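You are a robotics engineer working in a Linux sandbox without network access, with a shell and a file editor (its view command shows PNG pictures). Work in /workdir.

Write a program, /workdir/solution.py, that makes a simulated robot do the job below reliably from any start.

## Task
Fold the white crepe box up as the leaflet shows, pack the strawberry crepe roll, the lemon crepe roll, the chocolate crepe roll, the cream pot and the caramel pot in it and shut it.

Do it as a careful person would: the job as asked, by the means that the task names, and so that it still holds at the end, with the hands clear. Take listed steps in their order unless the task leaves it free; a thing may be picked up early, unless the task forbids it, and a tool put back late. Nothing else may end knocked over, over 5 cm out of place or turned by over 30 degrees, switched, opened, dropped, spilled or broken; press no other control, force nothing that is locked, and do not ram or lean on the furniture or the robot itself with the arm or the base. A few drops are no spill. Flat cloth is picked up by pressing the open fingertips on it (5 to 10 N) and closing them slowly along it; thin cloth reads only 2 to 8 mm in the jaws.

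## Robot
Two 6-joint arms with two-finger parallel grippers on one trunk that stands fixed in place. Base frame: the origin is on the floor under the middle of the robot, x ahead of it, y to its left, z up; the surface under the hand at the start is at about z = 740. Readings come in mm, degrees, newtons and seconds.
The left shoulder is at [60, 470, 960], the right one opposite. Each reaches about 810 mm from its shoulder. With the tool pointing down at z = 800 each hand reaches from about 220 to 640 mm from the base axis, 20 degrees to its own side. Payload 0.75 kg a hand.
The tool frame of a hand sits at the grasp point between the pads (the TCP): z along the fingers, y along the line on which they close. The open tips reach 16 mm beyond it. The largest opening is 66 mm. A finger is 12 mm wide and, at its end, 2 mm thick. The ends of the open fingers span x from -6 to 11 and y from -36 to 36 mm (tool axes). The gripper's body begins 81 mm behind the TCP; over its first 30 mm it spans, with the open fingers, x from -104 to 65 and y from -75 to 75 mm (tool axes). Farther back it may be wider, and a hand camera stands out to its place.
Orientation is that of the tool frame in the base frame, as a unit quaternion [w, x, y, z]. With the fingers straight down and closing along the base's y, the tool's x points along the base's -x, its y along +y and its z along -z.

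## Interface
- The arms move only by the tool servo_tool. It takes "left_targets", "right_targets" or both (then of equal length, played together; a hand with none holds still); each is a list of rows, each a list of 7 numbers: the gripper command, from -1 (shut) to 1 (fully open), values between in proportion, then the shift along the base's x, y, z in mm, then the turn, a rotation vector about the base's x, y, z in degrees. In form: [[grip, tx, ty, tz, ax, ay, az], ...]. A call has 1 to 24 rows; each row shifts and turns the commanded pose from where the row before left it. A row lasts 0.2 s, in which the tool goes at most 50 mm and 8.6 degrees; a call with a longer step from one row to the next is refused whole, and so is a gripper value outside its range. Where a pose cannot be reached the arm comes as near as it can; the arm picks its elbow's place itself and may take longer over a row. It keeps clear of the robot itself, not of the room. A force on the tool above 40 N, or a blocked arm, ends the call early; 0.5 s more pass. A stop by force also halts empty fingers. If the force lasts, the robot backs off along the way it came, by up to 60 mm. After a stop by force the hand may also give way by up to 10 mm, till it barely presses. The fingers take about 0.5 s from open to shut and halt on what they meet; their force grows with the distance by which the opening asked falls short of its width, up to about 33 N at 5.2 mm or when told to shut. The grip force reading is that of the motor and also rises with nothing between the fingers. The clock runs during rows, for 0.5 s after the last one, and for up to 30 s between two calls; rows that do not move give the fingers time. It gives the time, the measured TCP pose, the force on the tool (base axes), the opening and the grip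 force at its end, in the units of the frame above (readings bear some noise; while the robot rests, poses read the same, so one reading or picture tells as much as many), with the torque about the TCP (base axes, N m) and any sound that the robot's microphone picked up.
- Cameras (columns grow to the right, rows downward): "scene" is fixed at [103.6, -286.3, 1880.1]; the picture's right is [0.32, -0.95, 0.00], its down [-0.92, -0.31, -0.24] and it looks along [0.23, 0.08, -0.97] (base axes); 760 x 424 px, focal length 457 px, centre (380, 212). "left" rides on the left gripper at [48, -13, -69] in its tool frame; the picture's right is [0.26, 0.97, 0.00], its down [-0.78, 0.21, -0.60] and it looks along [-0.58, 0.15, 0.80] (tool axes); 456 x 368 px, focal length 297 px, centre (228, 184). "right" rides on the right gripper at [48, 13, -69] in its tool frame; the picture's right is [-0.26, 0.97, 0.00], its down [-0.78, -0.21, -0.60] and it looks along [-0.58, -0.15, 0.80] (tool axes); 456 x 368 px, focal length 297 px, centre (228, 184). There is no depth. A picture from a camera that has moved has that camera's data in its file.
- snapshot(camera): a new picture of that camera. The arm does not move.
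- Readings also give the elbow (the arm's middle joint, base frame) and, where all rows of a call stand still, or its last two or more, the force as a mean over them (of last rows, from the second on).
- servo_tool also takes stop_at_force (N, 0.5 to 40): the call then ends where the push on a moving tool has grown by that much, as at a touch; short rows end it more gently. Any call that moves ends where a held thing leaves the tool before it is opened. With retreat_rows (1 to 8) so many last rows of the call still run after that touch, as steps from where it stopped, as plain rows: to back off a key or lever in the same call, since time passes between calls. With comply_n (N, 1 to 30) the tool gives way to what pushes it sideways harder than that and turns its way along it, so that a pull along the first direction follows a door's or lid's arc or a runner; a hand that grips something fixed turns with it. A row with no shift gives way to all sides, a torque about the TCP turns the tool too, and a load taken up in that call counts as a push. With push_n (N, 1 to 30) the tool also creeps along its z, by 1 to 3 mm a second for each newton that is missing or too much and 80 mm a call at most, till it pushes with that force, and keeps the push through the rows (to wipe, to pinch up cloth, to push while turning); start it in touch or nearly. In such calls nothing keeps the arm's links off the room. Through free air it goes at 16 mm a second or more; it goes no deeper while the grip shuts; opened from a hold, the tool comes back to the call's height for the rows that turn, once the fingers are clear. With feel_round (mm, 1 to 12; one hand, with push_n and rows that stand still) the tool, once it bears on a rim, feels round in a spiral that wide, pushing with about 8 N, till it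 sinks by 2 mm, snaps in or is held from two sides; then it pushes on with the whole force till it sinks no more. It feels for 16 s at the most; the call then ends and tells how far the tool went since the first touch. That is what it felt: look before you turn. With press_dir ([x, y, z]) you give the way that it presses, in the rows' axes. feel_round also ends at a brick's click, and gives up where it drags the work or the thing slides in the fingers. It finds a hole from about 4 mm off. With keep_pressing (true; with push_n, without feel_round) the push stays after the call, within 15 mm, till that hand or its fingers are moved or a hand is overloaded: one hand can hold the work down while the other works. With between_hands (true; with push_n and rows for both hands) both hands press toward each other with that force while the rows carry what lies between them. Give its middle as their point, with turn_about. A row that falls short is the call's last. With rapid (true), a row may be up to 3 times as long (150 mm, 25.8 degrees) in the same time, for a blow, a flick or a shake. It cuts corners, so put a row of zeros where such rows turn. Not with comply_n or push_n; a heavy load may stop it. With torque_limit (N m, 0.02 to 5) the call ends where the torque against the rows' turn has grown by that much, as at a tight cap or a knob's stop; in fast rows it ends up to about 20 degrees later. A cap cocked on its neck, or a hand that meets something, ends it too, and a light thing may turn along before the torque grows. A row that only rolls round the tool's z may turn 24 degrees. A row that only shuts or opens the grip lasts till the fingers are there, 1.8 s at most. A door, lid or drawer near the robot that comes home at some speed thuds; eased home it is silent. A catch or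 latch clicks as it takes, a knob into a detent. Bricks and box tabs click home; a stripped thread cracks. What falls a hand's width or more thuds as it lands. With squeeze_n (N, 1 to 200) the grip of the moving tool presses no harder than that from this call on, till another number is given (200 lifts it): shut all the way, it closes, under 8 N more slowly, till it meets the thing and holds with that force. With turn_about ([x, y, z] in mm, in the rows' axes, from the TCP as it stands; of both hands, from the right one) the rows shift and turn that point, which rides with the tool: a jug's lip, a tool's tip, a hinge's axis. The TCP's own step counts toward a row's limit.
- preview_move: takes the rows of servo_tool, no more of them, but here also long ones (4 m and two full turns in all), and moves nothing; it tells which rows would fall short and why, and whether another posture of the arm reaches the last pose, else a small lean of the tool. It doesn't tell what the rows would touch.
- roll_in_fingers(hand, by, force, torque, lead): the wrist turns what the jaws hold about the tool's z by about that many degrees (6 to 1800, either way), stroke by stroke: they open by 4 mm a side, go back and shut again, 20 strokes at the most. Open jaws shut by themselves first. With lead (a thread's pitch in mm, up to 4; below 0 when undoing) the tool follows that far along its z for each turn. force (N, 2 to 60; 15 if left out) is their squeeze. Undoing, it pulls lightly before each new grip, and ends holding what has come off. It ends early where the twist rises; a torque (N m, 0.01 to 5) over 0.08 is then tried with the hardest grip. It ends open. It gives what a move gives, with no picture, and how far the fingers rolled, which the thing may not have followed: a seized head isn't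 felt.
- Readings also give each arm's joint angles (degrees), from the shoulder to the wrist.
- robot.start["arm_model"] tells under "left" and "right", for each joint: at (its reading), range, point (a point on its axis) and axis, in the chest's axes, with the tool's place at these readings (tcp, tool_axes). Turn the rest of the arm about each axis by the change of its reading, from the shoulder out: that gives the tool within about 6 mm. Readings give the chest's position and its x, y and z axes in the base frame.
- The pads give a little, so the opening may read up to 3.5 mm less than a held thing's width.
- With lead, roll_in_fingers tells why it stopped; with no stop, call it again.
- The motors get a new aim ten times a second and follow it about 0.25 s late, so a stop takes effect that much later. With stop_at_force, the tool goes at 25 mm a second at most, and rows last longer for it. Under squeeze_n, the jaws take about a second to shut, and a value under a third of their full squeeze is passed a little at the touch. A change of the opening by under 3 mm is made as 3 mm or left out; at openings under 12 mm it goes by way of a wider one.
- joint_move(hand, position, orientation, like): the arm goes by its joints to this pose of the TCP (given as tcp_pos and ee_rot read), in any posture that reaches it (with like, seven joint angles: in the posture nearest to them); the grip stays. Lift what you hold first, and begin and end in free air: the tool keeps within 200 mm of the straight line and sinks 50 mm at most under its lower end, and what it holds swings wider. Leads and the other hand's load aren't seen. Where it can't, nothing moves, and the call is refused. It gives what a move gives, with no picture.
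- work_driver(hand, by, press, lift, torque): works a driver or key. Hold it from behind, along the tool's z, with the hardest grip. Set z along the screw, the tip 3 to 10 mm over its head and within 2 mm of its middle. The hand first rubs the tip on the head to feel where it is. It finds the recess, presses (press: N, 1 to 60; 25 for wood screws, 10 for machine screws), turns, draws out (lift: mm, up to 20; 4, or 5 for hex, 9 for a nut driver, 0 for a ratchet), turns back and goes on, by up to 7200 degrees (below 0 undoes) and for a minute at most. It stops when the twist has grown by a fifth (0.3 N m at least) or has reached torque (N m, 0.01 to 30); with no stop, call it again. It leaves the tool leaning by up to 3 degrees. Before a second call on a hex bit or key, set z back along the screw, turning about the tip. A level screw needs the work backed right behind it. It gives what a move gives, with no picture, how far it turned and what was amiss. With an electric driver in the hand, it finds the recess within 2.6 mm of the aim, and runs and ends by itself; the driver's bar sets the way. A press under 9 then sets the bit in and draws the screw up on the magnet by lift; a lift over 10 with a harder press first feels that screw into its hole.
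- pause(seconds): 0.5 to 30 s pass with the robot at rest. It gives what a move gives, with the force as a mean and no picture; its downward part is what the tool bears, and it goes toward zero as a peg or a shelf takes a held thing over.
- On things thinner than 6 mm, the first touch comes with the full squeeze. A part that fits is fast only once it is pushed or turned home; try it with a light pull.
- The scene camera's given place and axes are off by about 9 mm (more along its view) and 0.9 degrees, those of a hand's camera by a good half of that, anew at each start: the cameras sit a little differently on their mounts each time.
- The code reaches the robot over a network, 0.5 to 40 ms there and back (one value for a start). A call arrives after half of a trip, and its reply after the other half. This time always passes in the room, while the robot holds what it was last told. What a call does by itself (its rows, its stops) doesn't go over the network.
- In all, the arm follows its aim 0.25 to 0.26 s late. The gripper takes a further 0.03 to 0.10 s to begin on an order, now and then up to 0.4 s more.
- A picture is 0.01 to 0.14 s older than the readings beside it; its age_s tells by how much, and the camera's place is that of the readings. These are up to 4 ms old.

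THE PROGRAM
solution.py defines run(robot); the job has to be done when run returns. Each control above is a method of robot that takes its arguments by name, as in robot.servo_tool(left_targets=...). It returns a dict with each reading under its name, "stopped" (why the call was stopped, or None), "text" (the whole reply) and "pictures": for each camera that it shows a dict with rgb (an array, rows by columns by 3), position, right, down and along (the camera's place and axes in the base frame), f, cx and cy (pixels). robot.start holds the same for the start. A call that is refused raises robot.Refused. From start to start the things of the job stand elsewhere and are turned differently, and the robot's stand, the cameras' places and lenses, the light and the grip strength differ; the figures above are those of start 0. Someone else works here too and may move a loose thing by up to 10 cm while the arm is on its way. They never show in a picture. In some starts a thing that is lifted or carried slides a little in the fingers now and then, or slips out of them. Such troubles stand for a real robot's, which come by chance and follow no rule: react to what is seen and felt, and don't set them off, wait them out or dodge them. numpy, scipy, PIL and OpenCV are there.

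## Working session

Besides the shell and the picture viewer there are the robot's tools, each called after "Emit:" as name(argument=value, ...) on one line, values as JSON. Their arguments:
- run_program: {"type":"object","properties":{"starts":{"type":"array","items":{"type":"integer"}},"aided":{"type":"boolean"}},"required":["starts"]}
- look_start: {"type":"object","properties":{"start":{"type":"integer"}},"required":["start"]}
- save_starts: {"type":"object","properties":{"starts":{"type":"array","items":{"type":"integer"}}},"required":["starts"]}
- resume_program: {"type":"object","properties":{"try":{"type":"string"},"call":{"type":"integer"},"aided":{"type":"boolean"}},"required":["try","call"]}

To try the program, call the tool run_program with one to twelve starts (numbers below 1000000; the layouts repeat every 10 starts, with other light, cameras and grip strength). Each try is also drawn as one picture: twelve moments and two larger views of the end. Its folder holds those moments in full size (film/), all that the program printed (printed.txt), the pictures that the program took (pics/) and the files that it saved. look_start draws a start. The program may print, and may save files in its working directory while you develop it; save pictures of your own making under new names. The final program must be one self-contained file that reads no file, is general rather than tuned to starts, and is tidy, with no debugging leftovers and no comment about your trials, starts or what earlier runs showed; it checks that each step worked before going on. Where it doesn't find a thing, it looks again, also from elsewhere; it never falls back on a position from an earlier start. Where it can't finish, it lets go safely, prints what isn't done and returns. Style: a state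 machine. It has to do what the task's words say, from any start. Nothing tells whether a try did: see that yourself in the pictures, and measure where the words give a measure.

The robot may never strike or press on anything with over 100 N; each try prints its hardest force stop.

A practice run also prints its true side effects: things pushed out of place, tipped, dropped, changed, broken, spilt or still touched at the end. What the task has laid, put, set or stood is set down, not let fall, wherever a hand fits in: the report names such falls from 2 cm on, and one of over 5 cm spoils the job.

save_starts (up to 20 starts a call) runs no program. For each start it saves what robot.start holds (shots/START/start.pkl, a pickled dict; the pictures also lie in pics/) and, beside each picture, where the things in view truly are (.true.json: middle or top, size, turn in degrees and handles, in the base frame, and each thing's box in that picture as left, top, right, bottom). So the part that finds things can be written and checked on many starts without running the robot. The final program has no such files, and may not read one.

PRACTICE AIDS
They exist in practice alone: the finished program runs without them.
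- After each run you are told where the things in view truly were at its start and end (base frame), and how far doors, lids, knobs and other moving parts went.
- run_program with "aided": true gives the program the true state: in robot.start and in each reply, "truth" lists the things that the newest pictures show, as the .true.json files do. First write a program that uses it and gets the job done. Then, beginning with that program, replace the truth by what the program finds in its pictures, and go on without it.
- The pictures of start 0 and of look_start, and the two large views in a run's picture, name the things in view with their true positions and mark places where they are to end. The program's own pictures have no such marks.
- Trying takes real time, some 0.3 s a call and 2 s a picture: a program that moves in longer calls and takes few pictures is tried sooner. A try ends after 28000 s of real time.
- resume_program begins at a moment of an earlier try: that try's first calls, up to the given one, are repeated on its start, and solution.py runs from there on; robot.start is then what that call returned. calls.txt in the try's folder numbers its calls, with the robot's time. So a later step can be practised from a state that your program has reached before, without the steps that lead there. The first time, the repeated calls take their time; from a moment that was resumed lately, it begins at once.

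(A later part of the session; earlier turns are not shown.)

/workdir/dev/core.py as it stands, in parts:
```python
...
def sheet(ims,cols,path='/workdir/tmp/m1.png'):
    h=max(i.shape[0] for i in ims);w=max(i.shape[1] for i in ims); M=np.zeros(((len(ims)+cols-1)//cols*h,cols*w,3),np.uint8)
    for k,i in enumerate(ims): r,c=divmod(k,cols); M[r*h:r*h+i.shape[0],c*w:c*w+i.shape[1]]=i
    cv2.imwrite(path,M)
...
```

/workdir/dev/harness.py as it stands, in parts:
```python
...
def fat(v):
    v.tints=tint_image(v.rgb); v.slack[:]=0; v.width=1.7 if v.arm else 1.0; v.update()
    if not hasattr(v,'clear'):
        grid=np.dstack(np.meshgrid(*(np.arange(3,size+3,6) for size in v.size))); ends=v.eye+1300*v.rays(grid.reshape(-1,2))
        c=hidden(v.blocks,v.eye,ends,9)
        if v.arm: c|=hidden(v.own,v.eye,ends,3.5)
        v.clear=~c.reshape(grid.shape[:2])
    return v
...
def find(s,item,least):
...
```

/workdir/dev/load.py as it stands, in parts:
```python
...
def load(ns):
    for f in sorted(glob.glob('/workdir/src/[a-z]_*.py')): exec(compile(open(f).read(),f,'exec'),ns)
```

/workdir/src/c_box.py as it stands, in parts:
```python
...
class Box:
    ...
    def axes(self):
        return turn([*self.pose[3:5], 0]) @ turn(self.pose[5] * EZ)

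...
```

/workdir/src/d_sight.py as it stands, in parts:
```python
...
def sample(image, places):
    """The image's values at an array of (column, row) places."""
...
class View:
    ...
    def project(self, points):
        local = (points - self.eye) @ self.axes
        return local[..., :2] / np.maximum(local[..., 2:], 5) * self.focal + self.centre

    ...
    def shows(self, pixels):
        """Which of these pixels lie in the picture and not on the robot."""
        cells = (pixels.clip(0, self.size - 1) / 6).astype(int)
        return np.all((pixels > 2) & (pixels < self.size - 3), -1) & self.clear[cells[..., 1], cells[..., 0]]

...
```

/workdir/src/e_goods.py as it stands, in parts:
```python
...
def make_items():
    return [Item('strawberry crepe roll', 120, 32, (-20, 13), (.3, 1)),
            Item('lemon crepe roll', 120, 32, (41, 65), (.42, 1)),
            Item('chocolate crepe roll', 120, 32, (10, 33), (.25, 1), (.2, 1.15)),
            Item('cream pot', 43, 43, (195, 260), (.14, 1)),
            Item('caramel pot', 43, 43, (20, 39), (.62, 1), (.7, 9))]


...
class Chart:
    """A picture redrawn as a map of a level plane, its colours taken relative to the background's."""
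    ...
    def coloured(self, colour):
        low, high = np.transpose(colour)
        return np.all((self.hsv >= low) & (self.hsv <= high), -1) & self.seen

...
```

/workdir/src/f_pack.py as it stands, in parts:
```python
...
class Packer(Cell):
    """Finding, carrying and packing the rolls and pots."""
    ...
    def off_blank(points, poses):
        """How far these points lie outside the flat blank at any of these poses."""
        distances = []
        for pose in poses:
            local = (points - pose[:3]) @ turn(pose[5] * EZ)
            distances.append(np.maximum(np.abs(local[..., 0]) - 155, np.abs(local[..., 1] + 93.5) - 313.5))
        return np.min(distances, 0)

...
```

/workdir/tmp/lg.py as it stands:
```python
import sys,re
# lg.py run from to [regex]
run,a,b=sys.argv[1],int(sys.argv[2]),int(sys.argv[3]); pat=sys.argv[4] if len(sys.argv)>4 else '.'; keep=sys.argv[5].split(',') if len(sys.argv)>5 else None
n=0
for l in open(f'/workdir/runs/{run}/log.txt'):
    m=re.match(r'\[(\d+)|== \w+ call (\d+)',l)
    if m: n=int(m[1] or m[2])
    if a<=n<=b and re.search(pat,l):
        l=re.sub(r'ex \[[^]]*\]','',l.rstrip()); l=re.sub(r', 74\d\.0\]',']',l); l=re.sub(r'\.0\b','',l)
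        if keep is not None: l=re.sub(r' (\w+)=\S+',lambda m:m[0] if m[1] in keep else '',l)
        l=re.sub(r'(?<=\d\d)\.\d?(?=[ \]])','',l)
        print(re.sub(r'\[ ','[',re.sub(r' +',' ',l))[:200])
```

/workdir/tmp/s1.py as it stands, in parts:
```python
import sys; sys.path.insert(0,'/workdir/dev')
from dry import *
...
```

```bash
cd /workdir; python3 tmp/lg.py 107_start4 0 9999 . none | sed -n '/== packing/,$p' | grep -v "look\|ASSIST" | sed -E 's/ F \[[^]]*\]//; s/array//g' | cut -c1-150 | head -70
```

```text
== packing call 594 t 837 cpu 11
[596] find lemon by scene 0.97 [1. -6.] [693 336 750]
[599] find straw by left 0.97 [7. -5.] [409 548 750]
[603] find straw by left 0.78 [15 -9.] [409 548 750]
[603] again (([8., -4., 0.]), -2) l at [416 541 779 ] err [0.3 -1.5 1. ] op 55.9
[606] round strawberry crepe roll [416 543 752] l at [415 541 745] err [-0.9 -1.9 -0.1] op 55.9
[607] held 5.4 l at [414 540 746] err [-1.7 -2.9 0.7] op 26
[611] find straw by left 0.33 None [441 29 821]
[611] over None l at [444 23 816] err [-1.2 -2.5 3.2] op 26
[616] set down l at [442 23 744 ] err [-3.2 -1.7 -6.7] op 37.2
[618] find straw by left 0.94 [1.6 -6.3] [440 30 753]
[618] left (([-4., -2., 0.]), np.float64(-0.268735896817887)) l at [446 64 871] err [-2.1 -1.5 -4.3] op 66
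== packing call 618 t 872 cpu 14
[620] find lemon by scene 0.97 [1. -6.] [693 336 750]
[623] find lemon by left 0.98 [9. -4.] [693 336 750]
[627] find lemon by left 0.82 [21 -4.] [693 336 750]
[627] again (([12., 0., 0.]), -2) l at [693 331 775] err [0.7 -0.3 -0.6] op 55.9
[628] round lemon crepe roll [702 332 752] l at [703 333 746] err [-0.9 1.2 -0.3] op 55.9
[629] held 12 l at [704 332 746] err [0.6 0.8 -0.1] op 24.7
[633] find lemon by left 0.00 None [390 36 814]
[633] over None l at [392 26 810] err [-2.8 -0.5 -3.3] op 26
[638] set down l at [397 28 750] err [1.4 1. -0.6] op 35.9
[640] find lemon by left 0.83 [1.7 -13 ] [394 38 753]
[640] left (([0., -4., 0.]), np.float64(-0.2820408046831915)) l at [405 101 856] err [4.6 1.6 0.3] op 66
== packing call 640 t 908 cpu 16
[645] find choco by right 0.97 [4. 1.] [418 -557 750]
[649] find choco by right 0.82 [10 9.] [418 -557 750]
[649] again (([6., 8., 0.]), 0) r at [420 -554 776] err [-1.6 1.7 -1.2] op 55.4
[652] round chocolate crepe roll [422 -556 752] r at [421 -556 745] err [-0.9 0. -0.9] op 55.4
[653] held 4 r at [420 -556 745] err [-1.2 -0.9 -0.4] op 26
[657] find choco by right -0.00 None [341 36 821]
[657] over None r at [343 35 816] err [-2.2 3. 3.2] op 26.3
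[662] set down r at [345 30 750 ] err [-0.9 -1.7 -0.7] op 37.2
[664] find choco by right 0.24 None [342 32 753]
[664] left None r at [345 -8.1 872] err [2. -0.6 -3.5] op 66
== packing call 664 t 946 cpu 18
[666] find choco by scene 0.15 None [342 32 753]
[668] find choco by left 0.99 [3.2 -4.5] [342 32 753]
[672] find cream by right 0.99 [6. -3.] [352 -519 750]
[676] find cream by right 0.99 [6. -3.] [352 -519 750]
[676] again (([0., 0., 0.]), 0) r at [357 -522 778] err [-0.6 -0.1 0.1] op 66
[678] round cream pot [358 -522 752] r at [359 -521 746] err [1. 0.8 0.8] op 66
[679] held 4 r at [361 -522 747] err [3.4 0. 1.5] op 42.1
[683] find cream by right 0.61 [3.7 -1.1] [425 -65 821]
[683] over [0. -6. 0.] r at [428 -60 818] err [3.9 2.7 5.4] op 42.1
[688] set down r at [424 -62 749] err [-0.2 0.2 -0.8] op 53
[690] find cream by right 0.99 [2.8 2.1] [420 -69 753]
[690] left (([-2., -4., 0.]), np.float64(-86.25557560653667)) r at [423 -106 871 ] err [1.4 -3.3 -4.7] op 66
== packing call 690 t 985 cpu 20
[692] find choco by scene 0.19 None [342 32 753]
[694] find choco by left 0.99 [3.2 -4.2] [342 32 753]
[698] find caram by right 0.99 [8. -1.] [668 -333 750]
[702] find caram by right 1.00 [8. -1.] [668 -333 750]
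[702] again (([0., 0., 0.]), 0) r at [671 -334 775] err [-0.6 0.6 -2. ] op 66
TROUBLE 702 move < pick < carry < pack < packing
[702 t1004] box [399 5.8 -3.7] [398, 7] 176 
packing: the right arm does not reach [677 -334 762]
== packing call 708 t 1015 cpu 22
[709] find choco by scene 0.17 None [342 32 753]
[711] find choco by left 0.99 [3.2 -4.1] [342 32 753]
[715] find caram by right 0.99 [8. -1.] [668 -333 750]
[719] find caram by right 0.99 [8. -1.] [668 -333 750]
[719] again (([0., 0., 0.]), 0) r at [672 -336 777] err [0.4 -1.2 -0.2] op 66
TROUBLE 719 move < pick < carry < pack < packing
[719 t1031] box [399 5.9 -3.8] [398, 7] 176 
packing: the right arm does not reach [677 -334 762]
== packing call 725 t 1042 cpu 25
[726] find choco by scene 0.18 None [342 32 753]
[728] find choco by left 0.99 [3.2 -4.1] [342 32 753]
[732] find caram by right 0.99 [8. -1.] [668 -333 750]
```

```bash
cd /workdir; cat > tmp/f1.py <<'P'
import sys; sys.path.insert(0,'/workdir/dev')
from harness import *
run=sys.argv[1]; ims=[]
for n in sys.argv[2:]:
    d=pickle.load(open(f'runs/{run}/find_{int(n):04d}.pkl','rb')); v=fat(d['view']); it=[i for i in make_items() if i.name==d['item']][0]
    c=np.array(d['truth']['centre'])*d['flip']; mid=d['middle'].copy(); 
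    if not v.arm: ch=Chart(v,vec(490,0,TABLE+12),(300,720),3); k=((c-ch.points[0,0])/3).astype(int); sl=(slice(max(0,k[0]-50),k[0]+50),slice(k[1]-50,k[1]+50))
    else: ch=Chart(v,mid,(d['half'],)*2,2); sl=(slice(None),)*2
    ch.find(it,.4)
    a=cv2.resize(v.rgb if v.arm else cv2.getRectSubPix(np.ascontiguousarray(v.rgb),(150,120),tuple(map(float,v.project(c)))),(300,242))[...,::-1].copy()
    m=np.dstack([ch.coloured(PASTRY)*255,ch.seen*70,ch.coloured(it.colour)*255]).astype(np.uint8)[sl]
    m=cv2.resize(m[::-1,::-1],(300,242),interpolation=cv2.INTER_NEAREST); cv2.putText(a,f'{n} {ch.score:.2f}',(2,14),0,.5,(0,255,0),1)
    ims.append(np.vstack([a,m]))
sheet(ims,4)
P
python3 tmp/f1.py 107_start4 603 611 633 657 664 666 640 683
```

```text
(no output)
```

View /workdir/tmp/m1.png

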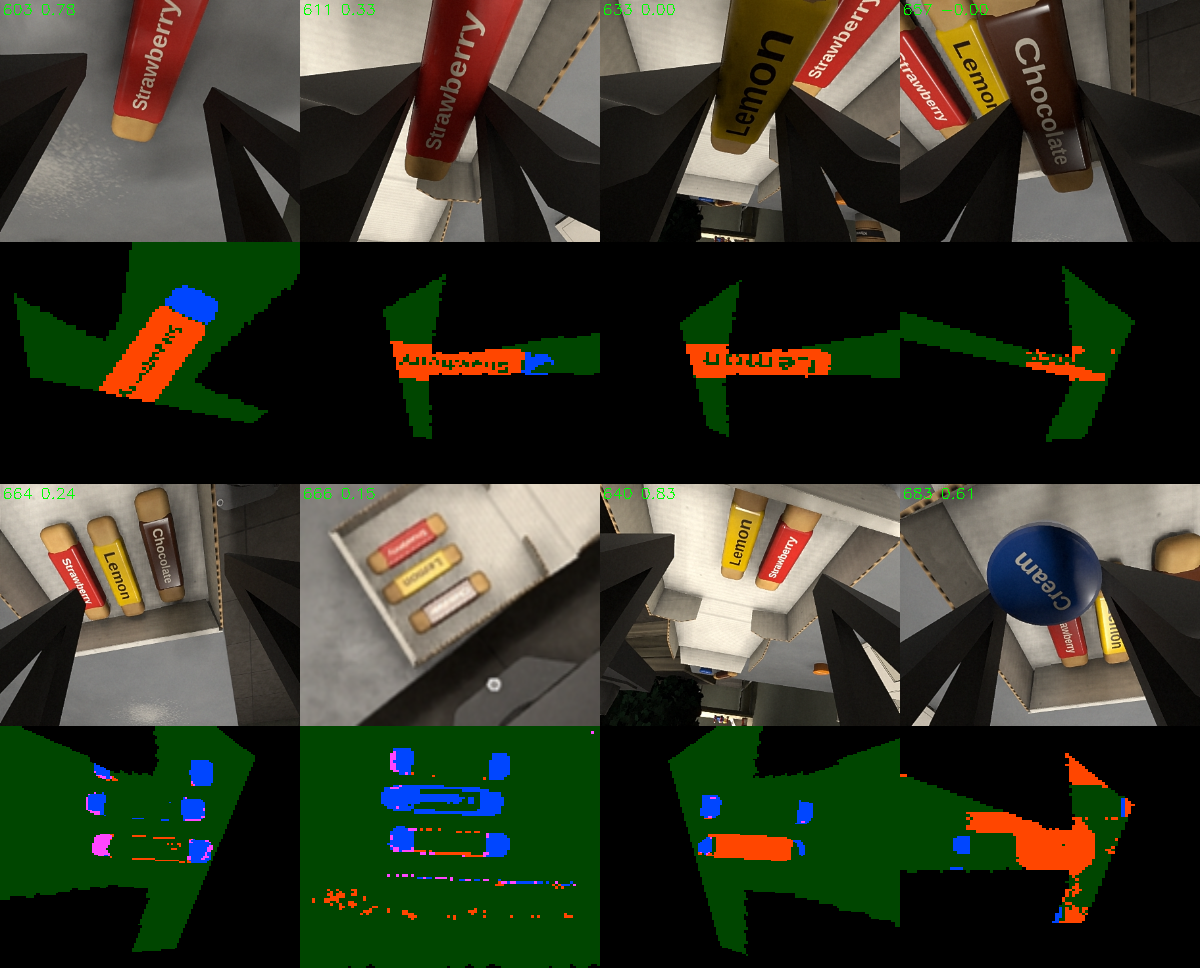

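```bash
cd /workdir; cat > tmp/f2.py <<'P'
import sys,glob,os; sys.path.insert(0,'/workdir/dev')
from harness import *
def grey(v,box):
    pts=np.array([(x,y,TABLE) for x in range(300,561,10) for y in range(-480,481,10)]); pts=pts[Packer.off_blank(pts,[box.pose])>15]
    px=v.project(pts); ok=v.shows(px)&((pts-v.eye)@v.axes[:,2]>25)
    return (np.median(sample(v.rgb.astype(np.float32),px[ok][None])[0],0) if ok.sum()>60 else None)
G={}
for R in sorted(glob.glob('runs/105_*')):
    g={}
    for f in sorted(glob.glob(R+'/look_*.pkl'))[:60]:
        d=pickle.load(open(f,'rb'))
        for v in d['views']:
            k=v.arm.name if v.arm else 'scene'
            if len(g.get(k,[]))<5:
                c=grey(fat(v),d['post'])
                if c is not None: g.setdefault(k,[]).append(c)
    s=R.split('start')[1]; G[s]={k:np.median(x,0) for k,x in g.items()}
    print(s,*[f'{k[0]} {np.median(x,0).round()} {[int(c[1]) for c in x]}' for k,x in g.items()])
pickle.dump(G,open('tmp/greys.pkl','wb'))
P
python3 tmp/f2.py; python3 tmp/lg.py 105_start16 30 82 . none | cut -c1-130 | sed -E 's/ F \[[^]]*\]//; s/array//g'
```

```text
0 s [130. 122. 115.] [120, 121, 122, 121, 116] r [121. 113. 106.] [120, 105] l [96. 95. 98.] [105, 95, 86, 94, 102]
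1 s [134. 125. 115.] [124, 125, 125, 125, 125] l [99. 92. 86.] [92, 88, 91, 98, 92] r [108. 100.  92.] [100]
15 s [135. 133. 130.] [133, 133, 134, 133, 133] l [94. 90. 85.] [93, 80, 87, 90, 93] r [94. 99. 98.] [99]
16 s [141. 143. 145.] [143, 143, 143, 143, 143]
19 s [109. 106. 102.] [105, 106, 105, 106, 106] r [100.  97.  94.] [96, 101, 88] l [94. 91. 87.] [91, 91, 94, 81, 88]
2 s [109. 105. 100.] [103, 105, 104, 106, 106] l [103. 100.  97.] [88, 76, 100, 99, 100] r [91. 90. 88.] [89]
27 s [116. 108. 104.] [107, 107, 107, 107, 107] l [99. 90. 85.] [91, 88, 89, 85, 101]
3 s [127. 117. 112.] [117, 117, 116, 116, 116] l [112. 107. 107.] [105, 97, 107, 115, 209] r [103.  95.  89.] [95]
30 s [111. 107. 102.] [105, 106, 106, 106, 106] r [98. 91. 83.] [91, 86, 94] l [87. 82. 78.] [90, 75, 79, 84, 82]
4 s [124. 119. 114.] [119, 119, 119, 121, 121] l [106. 106. 104.] [106, 106, 104, 116, 101] r [95. 94. 92.] [93]
8 s [112. 110. 111.] [109, 110, 110, 110, 110] r [110. 108. 108.] [120, 95] l [83. 84. 86.] [80, 83, 93, 97, 83]
9 s [108. 105. 102.] [104, 105, 105, 104, 105] r [98. 95. 92.] [100, 95, 83] l [97. 97. 95.] [97, 106, 78, 95, 97]
== make_room call 31 t 37 cpu 8
[33 t40] look s0.94 box [438 30 -5.6] [437, 29] 175
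[33] find lemon by scene 0.60 None [552 361 750]
[35] find lemon by left -0.00 None [552 361 750]
[38] find lemon by left 0.93 [4. -1.] [552 361 750]
[39] find caram by scene 0.95 [-2. 6.] [444 -480 750]
[42] find straw by left 0.92 [1. -2.] [337 269 750]
[46] find straw by left 0.11 None [337 269 750]
[46] again None l at [335 264 777] err [-0.7 1. 0.3] op 55.9
[47] round strawberry crepe roll [338 267 752] l at [337 268 745] err [-1.4 0.3 -0.3] op 55.9
[48] held 3.3 l at [337 269 744 ] err [-1.3 1.7 -2.1] op 28.1
[51] find straw by left 0.05 None [397 458 786]
[51] over None l at [400 459 779] err [-0.6 -1.1 -0. ] op 27.9
[55] set down l at [397 462 745] err [-3.4 1.7 -1.9] op 39
[57] find straw by left 0.98 [3. 2.] [395 460 750]
[57] left (([-2., 2., 0.]), 0) l at [417 472 878] err [-1.6 1.1 0.2] op 66
[59 t79] look s0.94 box [438 30 -5.6] [437, 29] 175
[59] find straw by scene 0.61 None [395 460 750]
[61] find straw by left -0.00 None [395 460 750]
[64] find straw by left 0.07 None [395 460 750]
[67] find straw by right 0.00 None [395 460 750]
[70] find straw by left 0.26 None [395 460 750]
[73] find straw by right -0.00 None [395 460 750]
[76] find straw by left 0.19 None [395 460 750]
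[79] find straw by right 0.00 None [395 460 750]
TROUBLE 80 seek < take_stock < clear_way < make_room
[80 t123] box [438 30 -5.6] [437, 29] 175
make_room: the strawberry crepe roll is not to be seen
```

```bash
cd /workdir; wc -l src/*.py dev/*.py; cat src/a_base.py src/b_arm.py
```

```text
    98 src/a_base.py
   288 src/b_arm.py
   176 src/c_box.py
   217 src/d_sight.py
    94 src/e_goods.py
   196 src/f_cell.py
   279 src/f_pack.py
   324 src/g_fold.py
   130 src/h_lid.py
   131 src/j_job.py
    24 dev/core.py
    57 dev/dry.py
    40 dev/exp_cycle.py
    24 dev/exp_pinch.py
    30 dev/exp_slip.py
    33 dev/exp_trials.py
    65 dev/fit0.py
    25 dev/fit1.py
   132 dev/harness.py
   235 dev/lib.py
     5 dev/load.py
    20 dev/vis.py
  2623 total
"""Fold a roll-end box up from its flat blank, pack it and shut it, with two arms.

Lengths are in mm, angles in degrees and forces in N.  The program works in a frame in which the
blank's lid lies to the robot's right; if it lies to the left, readings and orders are mirrored.
"""
import re
from collections import Counter, namedtuple
from copy import copy
from itertools import product

import cv2
import numpy as np
from scipy.spatial import ConvexHull
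from scipy.spatial.transform import Rotation

TABLE = 740.0
EX, EY, EZ = np.eye(3)
ZERO = np.zeros(3)


class Trouble(Exception):
    """A step did not go as planned."""


class Slipped(Trouble):
    """What the fingers held has left them."""


# ---------------------------------------------------------------------------------- geometry

def vec(*values):
    return np.array(values, float)


def norm(v):
    return float(np.linalg.norm(v))


def unit(v):
    return np.asarray(v, float) / norm(v)


def sin(angle):
    return np.sin(np.radians(angle))


def cos(angle):
    return np.cos(np.radians(angle))


def atan2(y, x):
    return np.degrees(np.arctan2(y, x))


def wrap(angle):
    return (angle + 180) % 360 - 180


def turn(rotation_vector):
    return cv2.Rodrigues(np.radians(np.asarray(rotation_vector, float)))[0]


def turn_vector(matrix):
    return Rotation.from_matrix(matrix).as_rotvec(degrees=True)


def tool_axes(along, closing):
    """The tool's orientation with its fingers along one direction and closing along another."""
    z = unit(along)
    y = unit(closing - z * (z @ closing))
    return np.column_stack([np.cross(y, z), y, z])


class Solid:
    """A convex body, given by its corners."""

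    def __init__(self, corners):
        self.corners = np.array(corners, float)
        planes = np.unique(ConvexHull(self.corners).equations.round(5), axis=0)
        self.normals, self.offsets = planes[:, :3], planes[:, 3]

    @classmethod
    def block(cls, xs, ys, zs):
        return cls([(x, y, z) for x in xs for y in ys for z in zs])

    def distance(self, points):
        """How far each point lies outside (less than the true distance near corners)."""
        return (points @ self.normals.T + self.offsets).max(-1)

    def hides(self, eye, points, margin=0.0):
        """Whether the body lies between the eye and each point."""
        start = self.normals @ eye + self.offsets - margin
        rate = (points - eye) @ self.normals.T
        with np.errstate(divide='ignore', invalid='ignore'):
            at = -start / rate
        enter = np.where(rate < 0, at, 0).max(1)
        leave = np.where(rate >= 0, at, 1).min(1)
        return np.maximum(enter, 0) < np.minimum(leave, 1)
# -------------------------------------------------------------------------------------- arms

OPEN = 66.0
TIP = vec(2.5, 0, 16)                       # the middle of the shut fingertips, in tool axes
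DOWN = np.diag([-1.0, 1.0, -1.0])
MOST = 35.0                                 # the largest force reading that is planned for
JOINT_LOW = vec(-175, -102, 4, -172, 12, -172)
JOINT_HIGH = vec(175, 68, 176, 172, 124, 172)
PLAY = vec(.15, .68, .42, .2, .22, .2)      # how far friction keeps each joint behind its aim
SAG = vec(0, .16, .17, 1.0, .1, .3)         # how far each joint gives to gravity, per N m
GIVE = vec(.8, .21, .21, .8, .35, 2.0)      # how far it gives to a load on the tool, per N m

BODY = [Solid.block((-24, 24), (-75, 75), (-125, -81)),
        Solid.block((38, 68), (-35, 35), (-95, -58)),
        Solid.block((-104, -24), (-45, 45), (-145, -92)),
        Solid.block((-35, 35), (-35, 35), (-200, -125))]
FINGER = Solid([(TIP[0] + x * half, y, z) for x in (-1, 1)
                for z, half, thick in ((16, 6, 2), (-39, 23, 20), (-62, 30, 20), (-81, 30, 20))
                for y in (0, thick)])
LINK = Solid.block((-32, 32), (-32, 32), (-30, 335))
STAND = [(solid, ZERO, np.eye(3)) for solid in [Solid.block((-280, 178), (-600, 600), (790, 830))] + [
    Solid([(60 + radius * cos(angle), y + radius * sin(angle), z) for angle in range(0, 360, 60)
           for radius, z in ((85, 830), (55, 990))]) for y in (470, -470)]]

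Way = namedtuple('Way', 'p R grip push', defaults=(None, None))
Way.__doc__ = """A pose of the TCP, with the opening and the force to exert there."""


def way(place, axes, point=TIP, grip=None, push=None):
    """The Way that puts a point of the tool at a place."""
    return Way(place - axes @ point, axes, grip, push)


def finger_tip(side, opening=OPEN):
    """The inner edge of the tip of the finger on the tool's +y or -y side."""
    return TIP + vec(0, side * opening / 2, 0)


class Arm:
    """One arm: its kinematics, its errors and what it was last told."""

    def __init__(self, name):
        self.name = name
        self.side = 1 if name == 'left' else -1
        self.shoulder = vec(60, 470 * self.side, 960)
        self.offset = np.zeros(6)       # true less read joint angles
        self.mount = np.zeros(6)        # shift and turn of the camera on its mount
        self.sense = np.zeros(6)        # which way each joint last moved
        self.read = self.aim = self.order = self.rest = None
        self.force = ZERO
        self.opening = self.grip = OPEN
        self.push = ZERO

    def chain(self, q):
        """The TCP's place and axes, and a point on and the direction of each joint's axis."""
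        roll = -self.side * EZ
        links = ((ZERO, roll), (ZERO, EY), (vec(59.5, 0, 300), EY),
                 (300 * EZ, roll), (ZERO, EY), (ZERO, roll))
        p, R, points, axes = self.shoulder, np.eye(3), [], []
        for (shift, axis), angle in zip(links, q):
            p = p + R @ shift
            points.append(p)
            axes.append(R @ axis)
            R = R @ turn(axis * angle)
        return p + 199.8 * R[:, 2], R, np.array(points), np.array(axes)

    def joints(self, p, R):
        """The joint angles for a pose of the TCP, or None if it is too far away."""
        wrist = p - 199.8 * R[:, 2] - self.shoulder
        upper, skew = np.hypot(59.5, 300), atan2(59.5, 300)
        c = (wrist @ wrist - upper ** 2 - 300 ** 2) / (600 * upper)
        if abs(c) > 1:
            return None
        bend = np.degrees(np.arccos(c))
        waist = atan2(wrist[1], wrist[0])
        lift = atan2(norm(wrist[:2]), wrist[2]) - atan2(300 * sin(bend), upper + 300 * c) - skew
        M = (turn(waist * EZ) @ turn((lift + bend + skew) * EY)).T @ R
        s = -self.side
        return vec(s * waist, lift, bend + skew, s * atan2(M[1, 2], M[0, 2]),
                   atan2(norm(M[:2, 2]), M[2, 2]), s * atan2(M[2, 1], -M[2, 0]))

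    def reach(self, target):
        """The joint angles for a Way, or None if the arm can't take it with room to spare."""
        q = self.joints(target.p, target.R)
        if q is None or q[2] < 28 or np.any(q < JOINT_LOW) or np.any(q > JOINT_HIGH):
            return None
        return q

    def follows(self, path):
        """Whether the arm can pass through these Ways without its wrist swinging round between them."""
        joints = [self.reach(target) for target in path]
        return all(q is not None for q in joints) and np.abs(np.diff(joints, axis=0)).max() < 70

    def pose(self):
        """Where the TCP truly is."""
        return Way(*self.chain(self.read + self.offset)[:2])

    def aimed(self):
        """Where the TCP is meant to be."""
        return Way(*self.chain(self.aim)[:2])

    def place(self, point=TIP):
        p, R = self.pose()[:2]
        return p + R @ point

    def lag(self, q, push):
        """How far the joints stay behind their orders at these angles."""
        p, R, points, axes = self.chain(q)
        elbow, wrist = points[2], points[3]
        moment = GIVE * np.sum(np.cross(axes, p - points) * push, 1) / 1000
        for last, mass, middle in ((2, .8, (self.shoulder + elbow) / 2), (3, .7, (elbow + wrist) / 2),
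                                   (6, .8, wrist + R @ vec(-10, 0, 100))):
            moment[:last] += (SAG * np.cross(axes, middle - points)[:, 2])[:last] * mass * 9.81e-3
        return moment + PLAY * self.sense

    def bearable(self, q, push):
        """As much of a push as keeps the force reading, with the joints' friction in it, off its limit."""
        p, _, points, axes = self.chain(q)
        levers = np.hstack([np.cross(axes, p - points) / 1000, axes])
        friction = np.linalg.solve(levers, PLAY * self.sense / GIVE)[:3]
        return next((push * share for share in np.arange(1, .3, -.03) if norm(push * share + friction) < MOST), push * .3)

    def row(self, q, grip, push):
        """The servo row that brings the joints to these true angles."""
        self.sense = np.clip(self.sense + (q - self.aim) / .08, -1, 1)
        self.aim, self.grip, self.push = q, grip, push
        p, R = self.chain(q - self.offset + self.lag(q, self.bearable(q, push)))[:2]
        (p0, R0), self.order = self.order, (p, R)
        return [np.clip(2 * grip / OPEN - 1, -1, 1), *(p - p0), *turn_vector(R @ R0.T)]

    def learn(self):
        """Work out, from where the arm has come to rest in free air, what the robot takes its order to be."""
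        error = self.aim - self.read - self.offset
        stuck = np.abs(self.sense) < .9
        share = stuck * (np.clip(self.sense + error / PLAY, -1, 1) - self.sense) * PLAY
        self.order = self.chain(self.aim - self.offset + self.lag(self.aim, ZERO) - error + share)[:2]
        return error

    def solids(self, q=None, opening=None):
        """The arm's bodies, each as (solid, origin, axes)."""
        p, R, points, _ = self.chain(self.read + self.offset if q is None else q)
        half = (self.opening if opening is None else opening) / 2
        parts = [(body, p, R) for body in BODY]
        parts += [(FINGER, p + R[:, 1] * s * half, R * vec(1, s, 1)) for s in (1, -1)]
        for a, b in ((points[0], points[2]), (points[2], points[3])):
            parts.append((LINK, a, tool_axes(b - a, np.cross(b - a, EZ) + 1e-6 * EY)))
        return parts


class Robot:
    """The two arms, moved in true coordinates, and the cameras."""

    def __init__(self, link):
        self.link = link
        self.mirrored = False
        self.left, self.right = self.arms = Arm('left'), Arm('right')
        self.clicks = 0
        self.take(link.start)
        for arm in self.arms:
            self.restart(arm)
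            arm.order = (arm.order[0] + vec(1, 0, 8), DOWN)

    def outer(self, name):
        """What the robot calls this hand or camera."""
        return {'left': 'right', 'right': 'left'}.get(name, name) if self.mirrored else name

    def flip(self):
        return vec(1, -1 if self.mirrored else 1, 1)

    def mirror(self):
        """Swap left and right in all that follows."""
        self.mirrored = not self.mirrored
        self.left, self.right = self.arms = self.right, self.left
        m = vec(1, -1, 1)
        for arm, name in zip(self.arms, ('left', 'right')):
            arm.name, arm.side, arm.shoulder = name, -arm.side, arm.shoulder * m
            arm.order = (arm.order[0] * m, arm.order[1] * np.outer(m, m))

    def take(self, reply):
        m = self.flip()
        for arm in self.arms:
            name = self.outer(arm.name)
            w, x, y, z = reply[name + '_ee_rot']
            R = Rotation.from_quat([x, y, z, w]).as_matrix() * np.outer(m, m)
            q = arm.joints(np.array(reply[name + '_tcp_pos']) * m, R)
            arm.read = np.delete(reply[name + '_joint angles'], 2) if q is None else q
            arm.opening = reply[name + '_opening']
            arm.force = np.array(reply[name + '_force']) * m
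        self.time = reply['t']
        self.clicks += sum(line.count('click') for line in reply['text'].splitlines() if line.startswith('heard'))

    @staticmethod
    def restart(arm):
        """After a stop the orders go on from where the arm stands."""
        arm.aim, arm.order, arm.push = arm.read + arm.offset, arm.chain(arm.read)[:2], ZERO

    def play(self, steps, holding=False, **options):
        """Send each arm through its list of (joint angles, opening, push)."""
        m = self.flip()
        signs = np.r_[1, m, m * m[1]]
        table, owners = [], []
        for i in range(max(map(len, steps.values()))):
            rows = np.array([signs * arm.row(*path[min(i, len(path) - 1)]) for arm, path in steps.items()])
            parts = int(max(max(norm(row[1:4]) / 49, norm(row[4:]) / 8.5) for row in rows)) + 1
            rows[:, 1:] /= parts
            table, owners = table + [rows] * parts, owners + [i] * parts
        for first in range(0, len(table), 24):
            chunk = np.array(table[first:first + 24])
            rows = {self.outer(arm.name) + '_targets': chunk[:, i].tolist() for i, arm in enumerate(steps)}
            reply = self.link.servo_tool(**rows, **options)
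            self.take(reply)
            why = reply['stopped'] or ('out of reach' if any('reach' in key for key in reply) else '')
            if not why:
                continue
            for arm in steps:
                self.restart(arm)
            if 'left the tool' not in why:
                raise Trouble(f'the move was stopped: {why}')
            if holding:
                raise Slipped('what the fingers held has left them')
            row = re.search(r'row (\d+)', why)
            done = owners[first + min(int(row[1]) if row else 24, len(chunk)) - 1]
            return self.play({arm: path[min(done, len(path) - 1):] for arm, path in steps.items()}, **options)

    def move(self, paths, speed=26.0, spin=5.5, hold=0, **options):
        """Move the arms in straight lines through their Ways, which they pass together."""
        paths = {arm: [path] if isinstance(path, Way) else path for arm, path in paths.items()}
        now = {arm: arm.aimed()._replace(grip=arm.grip, push=arm.push) for arm in paths}
        steps = {arm: [] for arm in paths}
        for i in range(max(map(len, paths.values()))):
            legs, count = {}, 1
            for arm, path in paths.items():
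                a, b = now[arm], path[min(i, len(path) - 1)]
                b = Way(b.p, b.R, a.grip if b.grip is None else b.grip, ZERO if b.push is None else b.push)
                swing = turn_vector(b.R @ a.R.T)
                count = max(count, int(np.ceil(max(norm(b.p - a.p) / speed + norm(b.push - a.push) / 12, norm(swing) / spin) - 1e-3)))
                legs[arm], now[arm] = (a, b, swing), b
            for arm, (a, b, swing) in legs.items():
                for t in np.arange(1, count + 1) / count:
                    q = arm.reach(Way(a.p + (b.p - a.p) * t, turn(swing * t) @ a.R))
                    if q is None:
                        raise Trouble(f'the {self.outer(arm.name)} arm does not reach {b.p.round()}')
                    steps[arm].append((q, a.grip + (b.grip - a.grip) * t, a.push + (b.push - a.push) * t))
        self.play({arm: path + path[-1:] * hold for arm, path in steps.items()}, **options)

    def swing(self, targets):
        """Move the arms through free air, each joint evenly."""
        steps = {}
        for arm, target in targets.items():
            end = arm.reach(target)
            if end is None:
                raise Trouble(f'the {self.outer(arm.name)} arm does not reach {target.p.round()}')
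            probe = [arm.chain(q) for q in np.linspace(arm.aim, end, 11)]
            pace = max(max(norm(a[0] - b[0]) / 34, norm(turn_vector(a[1] @ b[1].T)) / 6.8)
                       for a, b in zip(probe, probe[1:]))
            grip = arm.grip if target.grip is None else target.grip
            steps[arm] = [(q, grip, ZERO) for q in np.linspace(arm.aim, end, int(10 * pace) + 2)[1:]]
        self.play(steps)
        for arm in steps:
            arm.learn()

    def settle(self, *arms, within=0.7):
        """Correct what the arms, in free air, still are off their aims."""
        for _ in range(2):
            off = [arm for arm in arms if norm(arm.pose().p - arm.aimed().p) > within]
            if not off:
                break
            for arm in off:
                error = arm.learn()
                arm.sense = np.where(np.abs(error) > .04, np.sign(error), arm.sense)
            self.play({arm: [(arm.aim, arm.grip, ZERO)] for arm in off})

    def set_grip(self, arm, opening, rows=3, **options):
        self.play({arm: [(arm.aim, opening, arm.push)] * rows}, **options)

    def wait(self, seconds):
        self.take(self.link.pause(seconds=seconds))

    def picture(self, camera):
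        """A new picture, as (pixels, focal length, centre, camera place, camera axes)."""
        name = self.outer(camera)
        shot = self.link.snapshot(camera=name)['pictures'][name]
        m = self.flip()
        rgb, centre = np.asarray(shot['rgb']), vec(shot['cx'], shot['cy'])
        axes = np.column_stack([shot['right'], shot['down'], shot['along']]) * m[:, None]
        if self.mirrored:
            rgb, centre[0], axes[:, 0] = rgb[:, ::-1].copy(), rgb.shape[1] - centre[0], -axes[:, 0]
        return rgb, shot['f'], centre - .5, np.array(shot['position']) * m, axes
```

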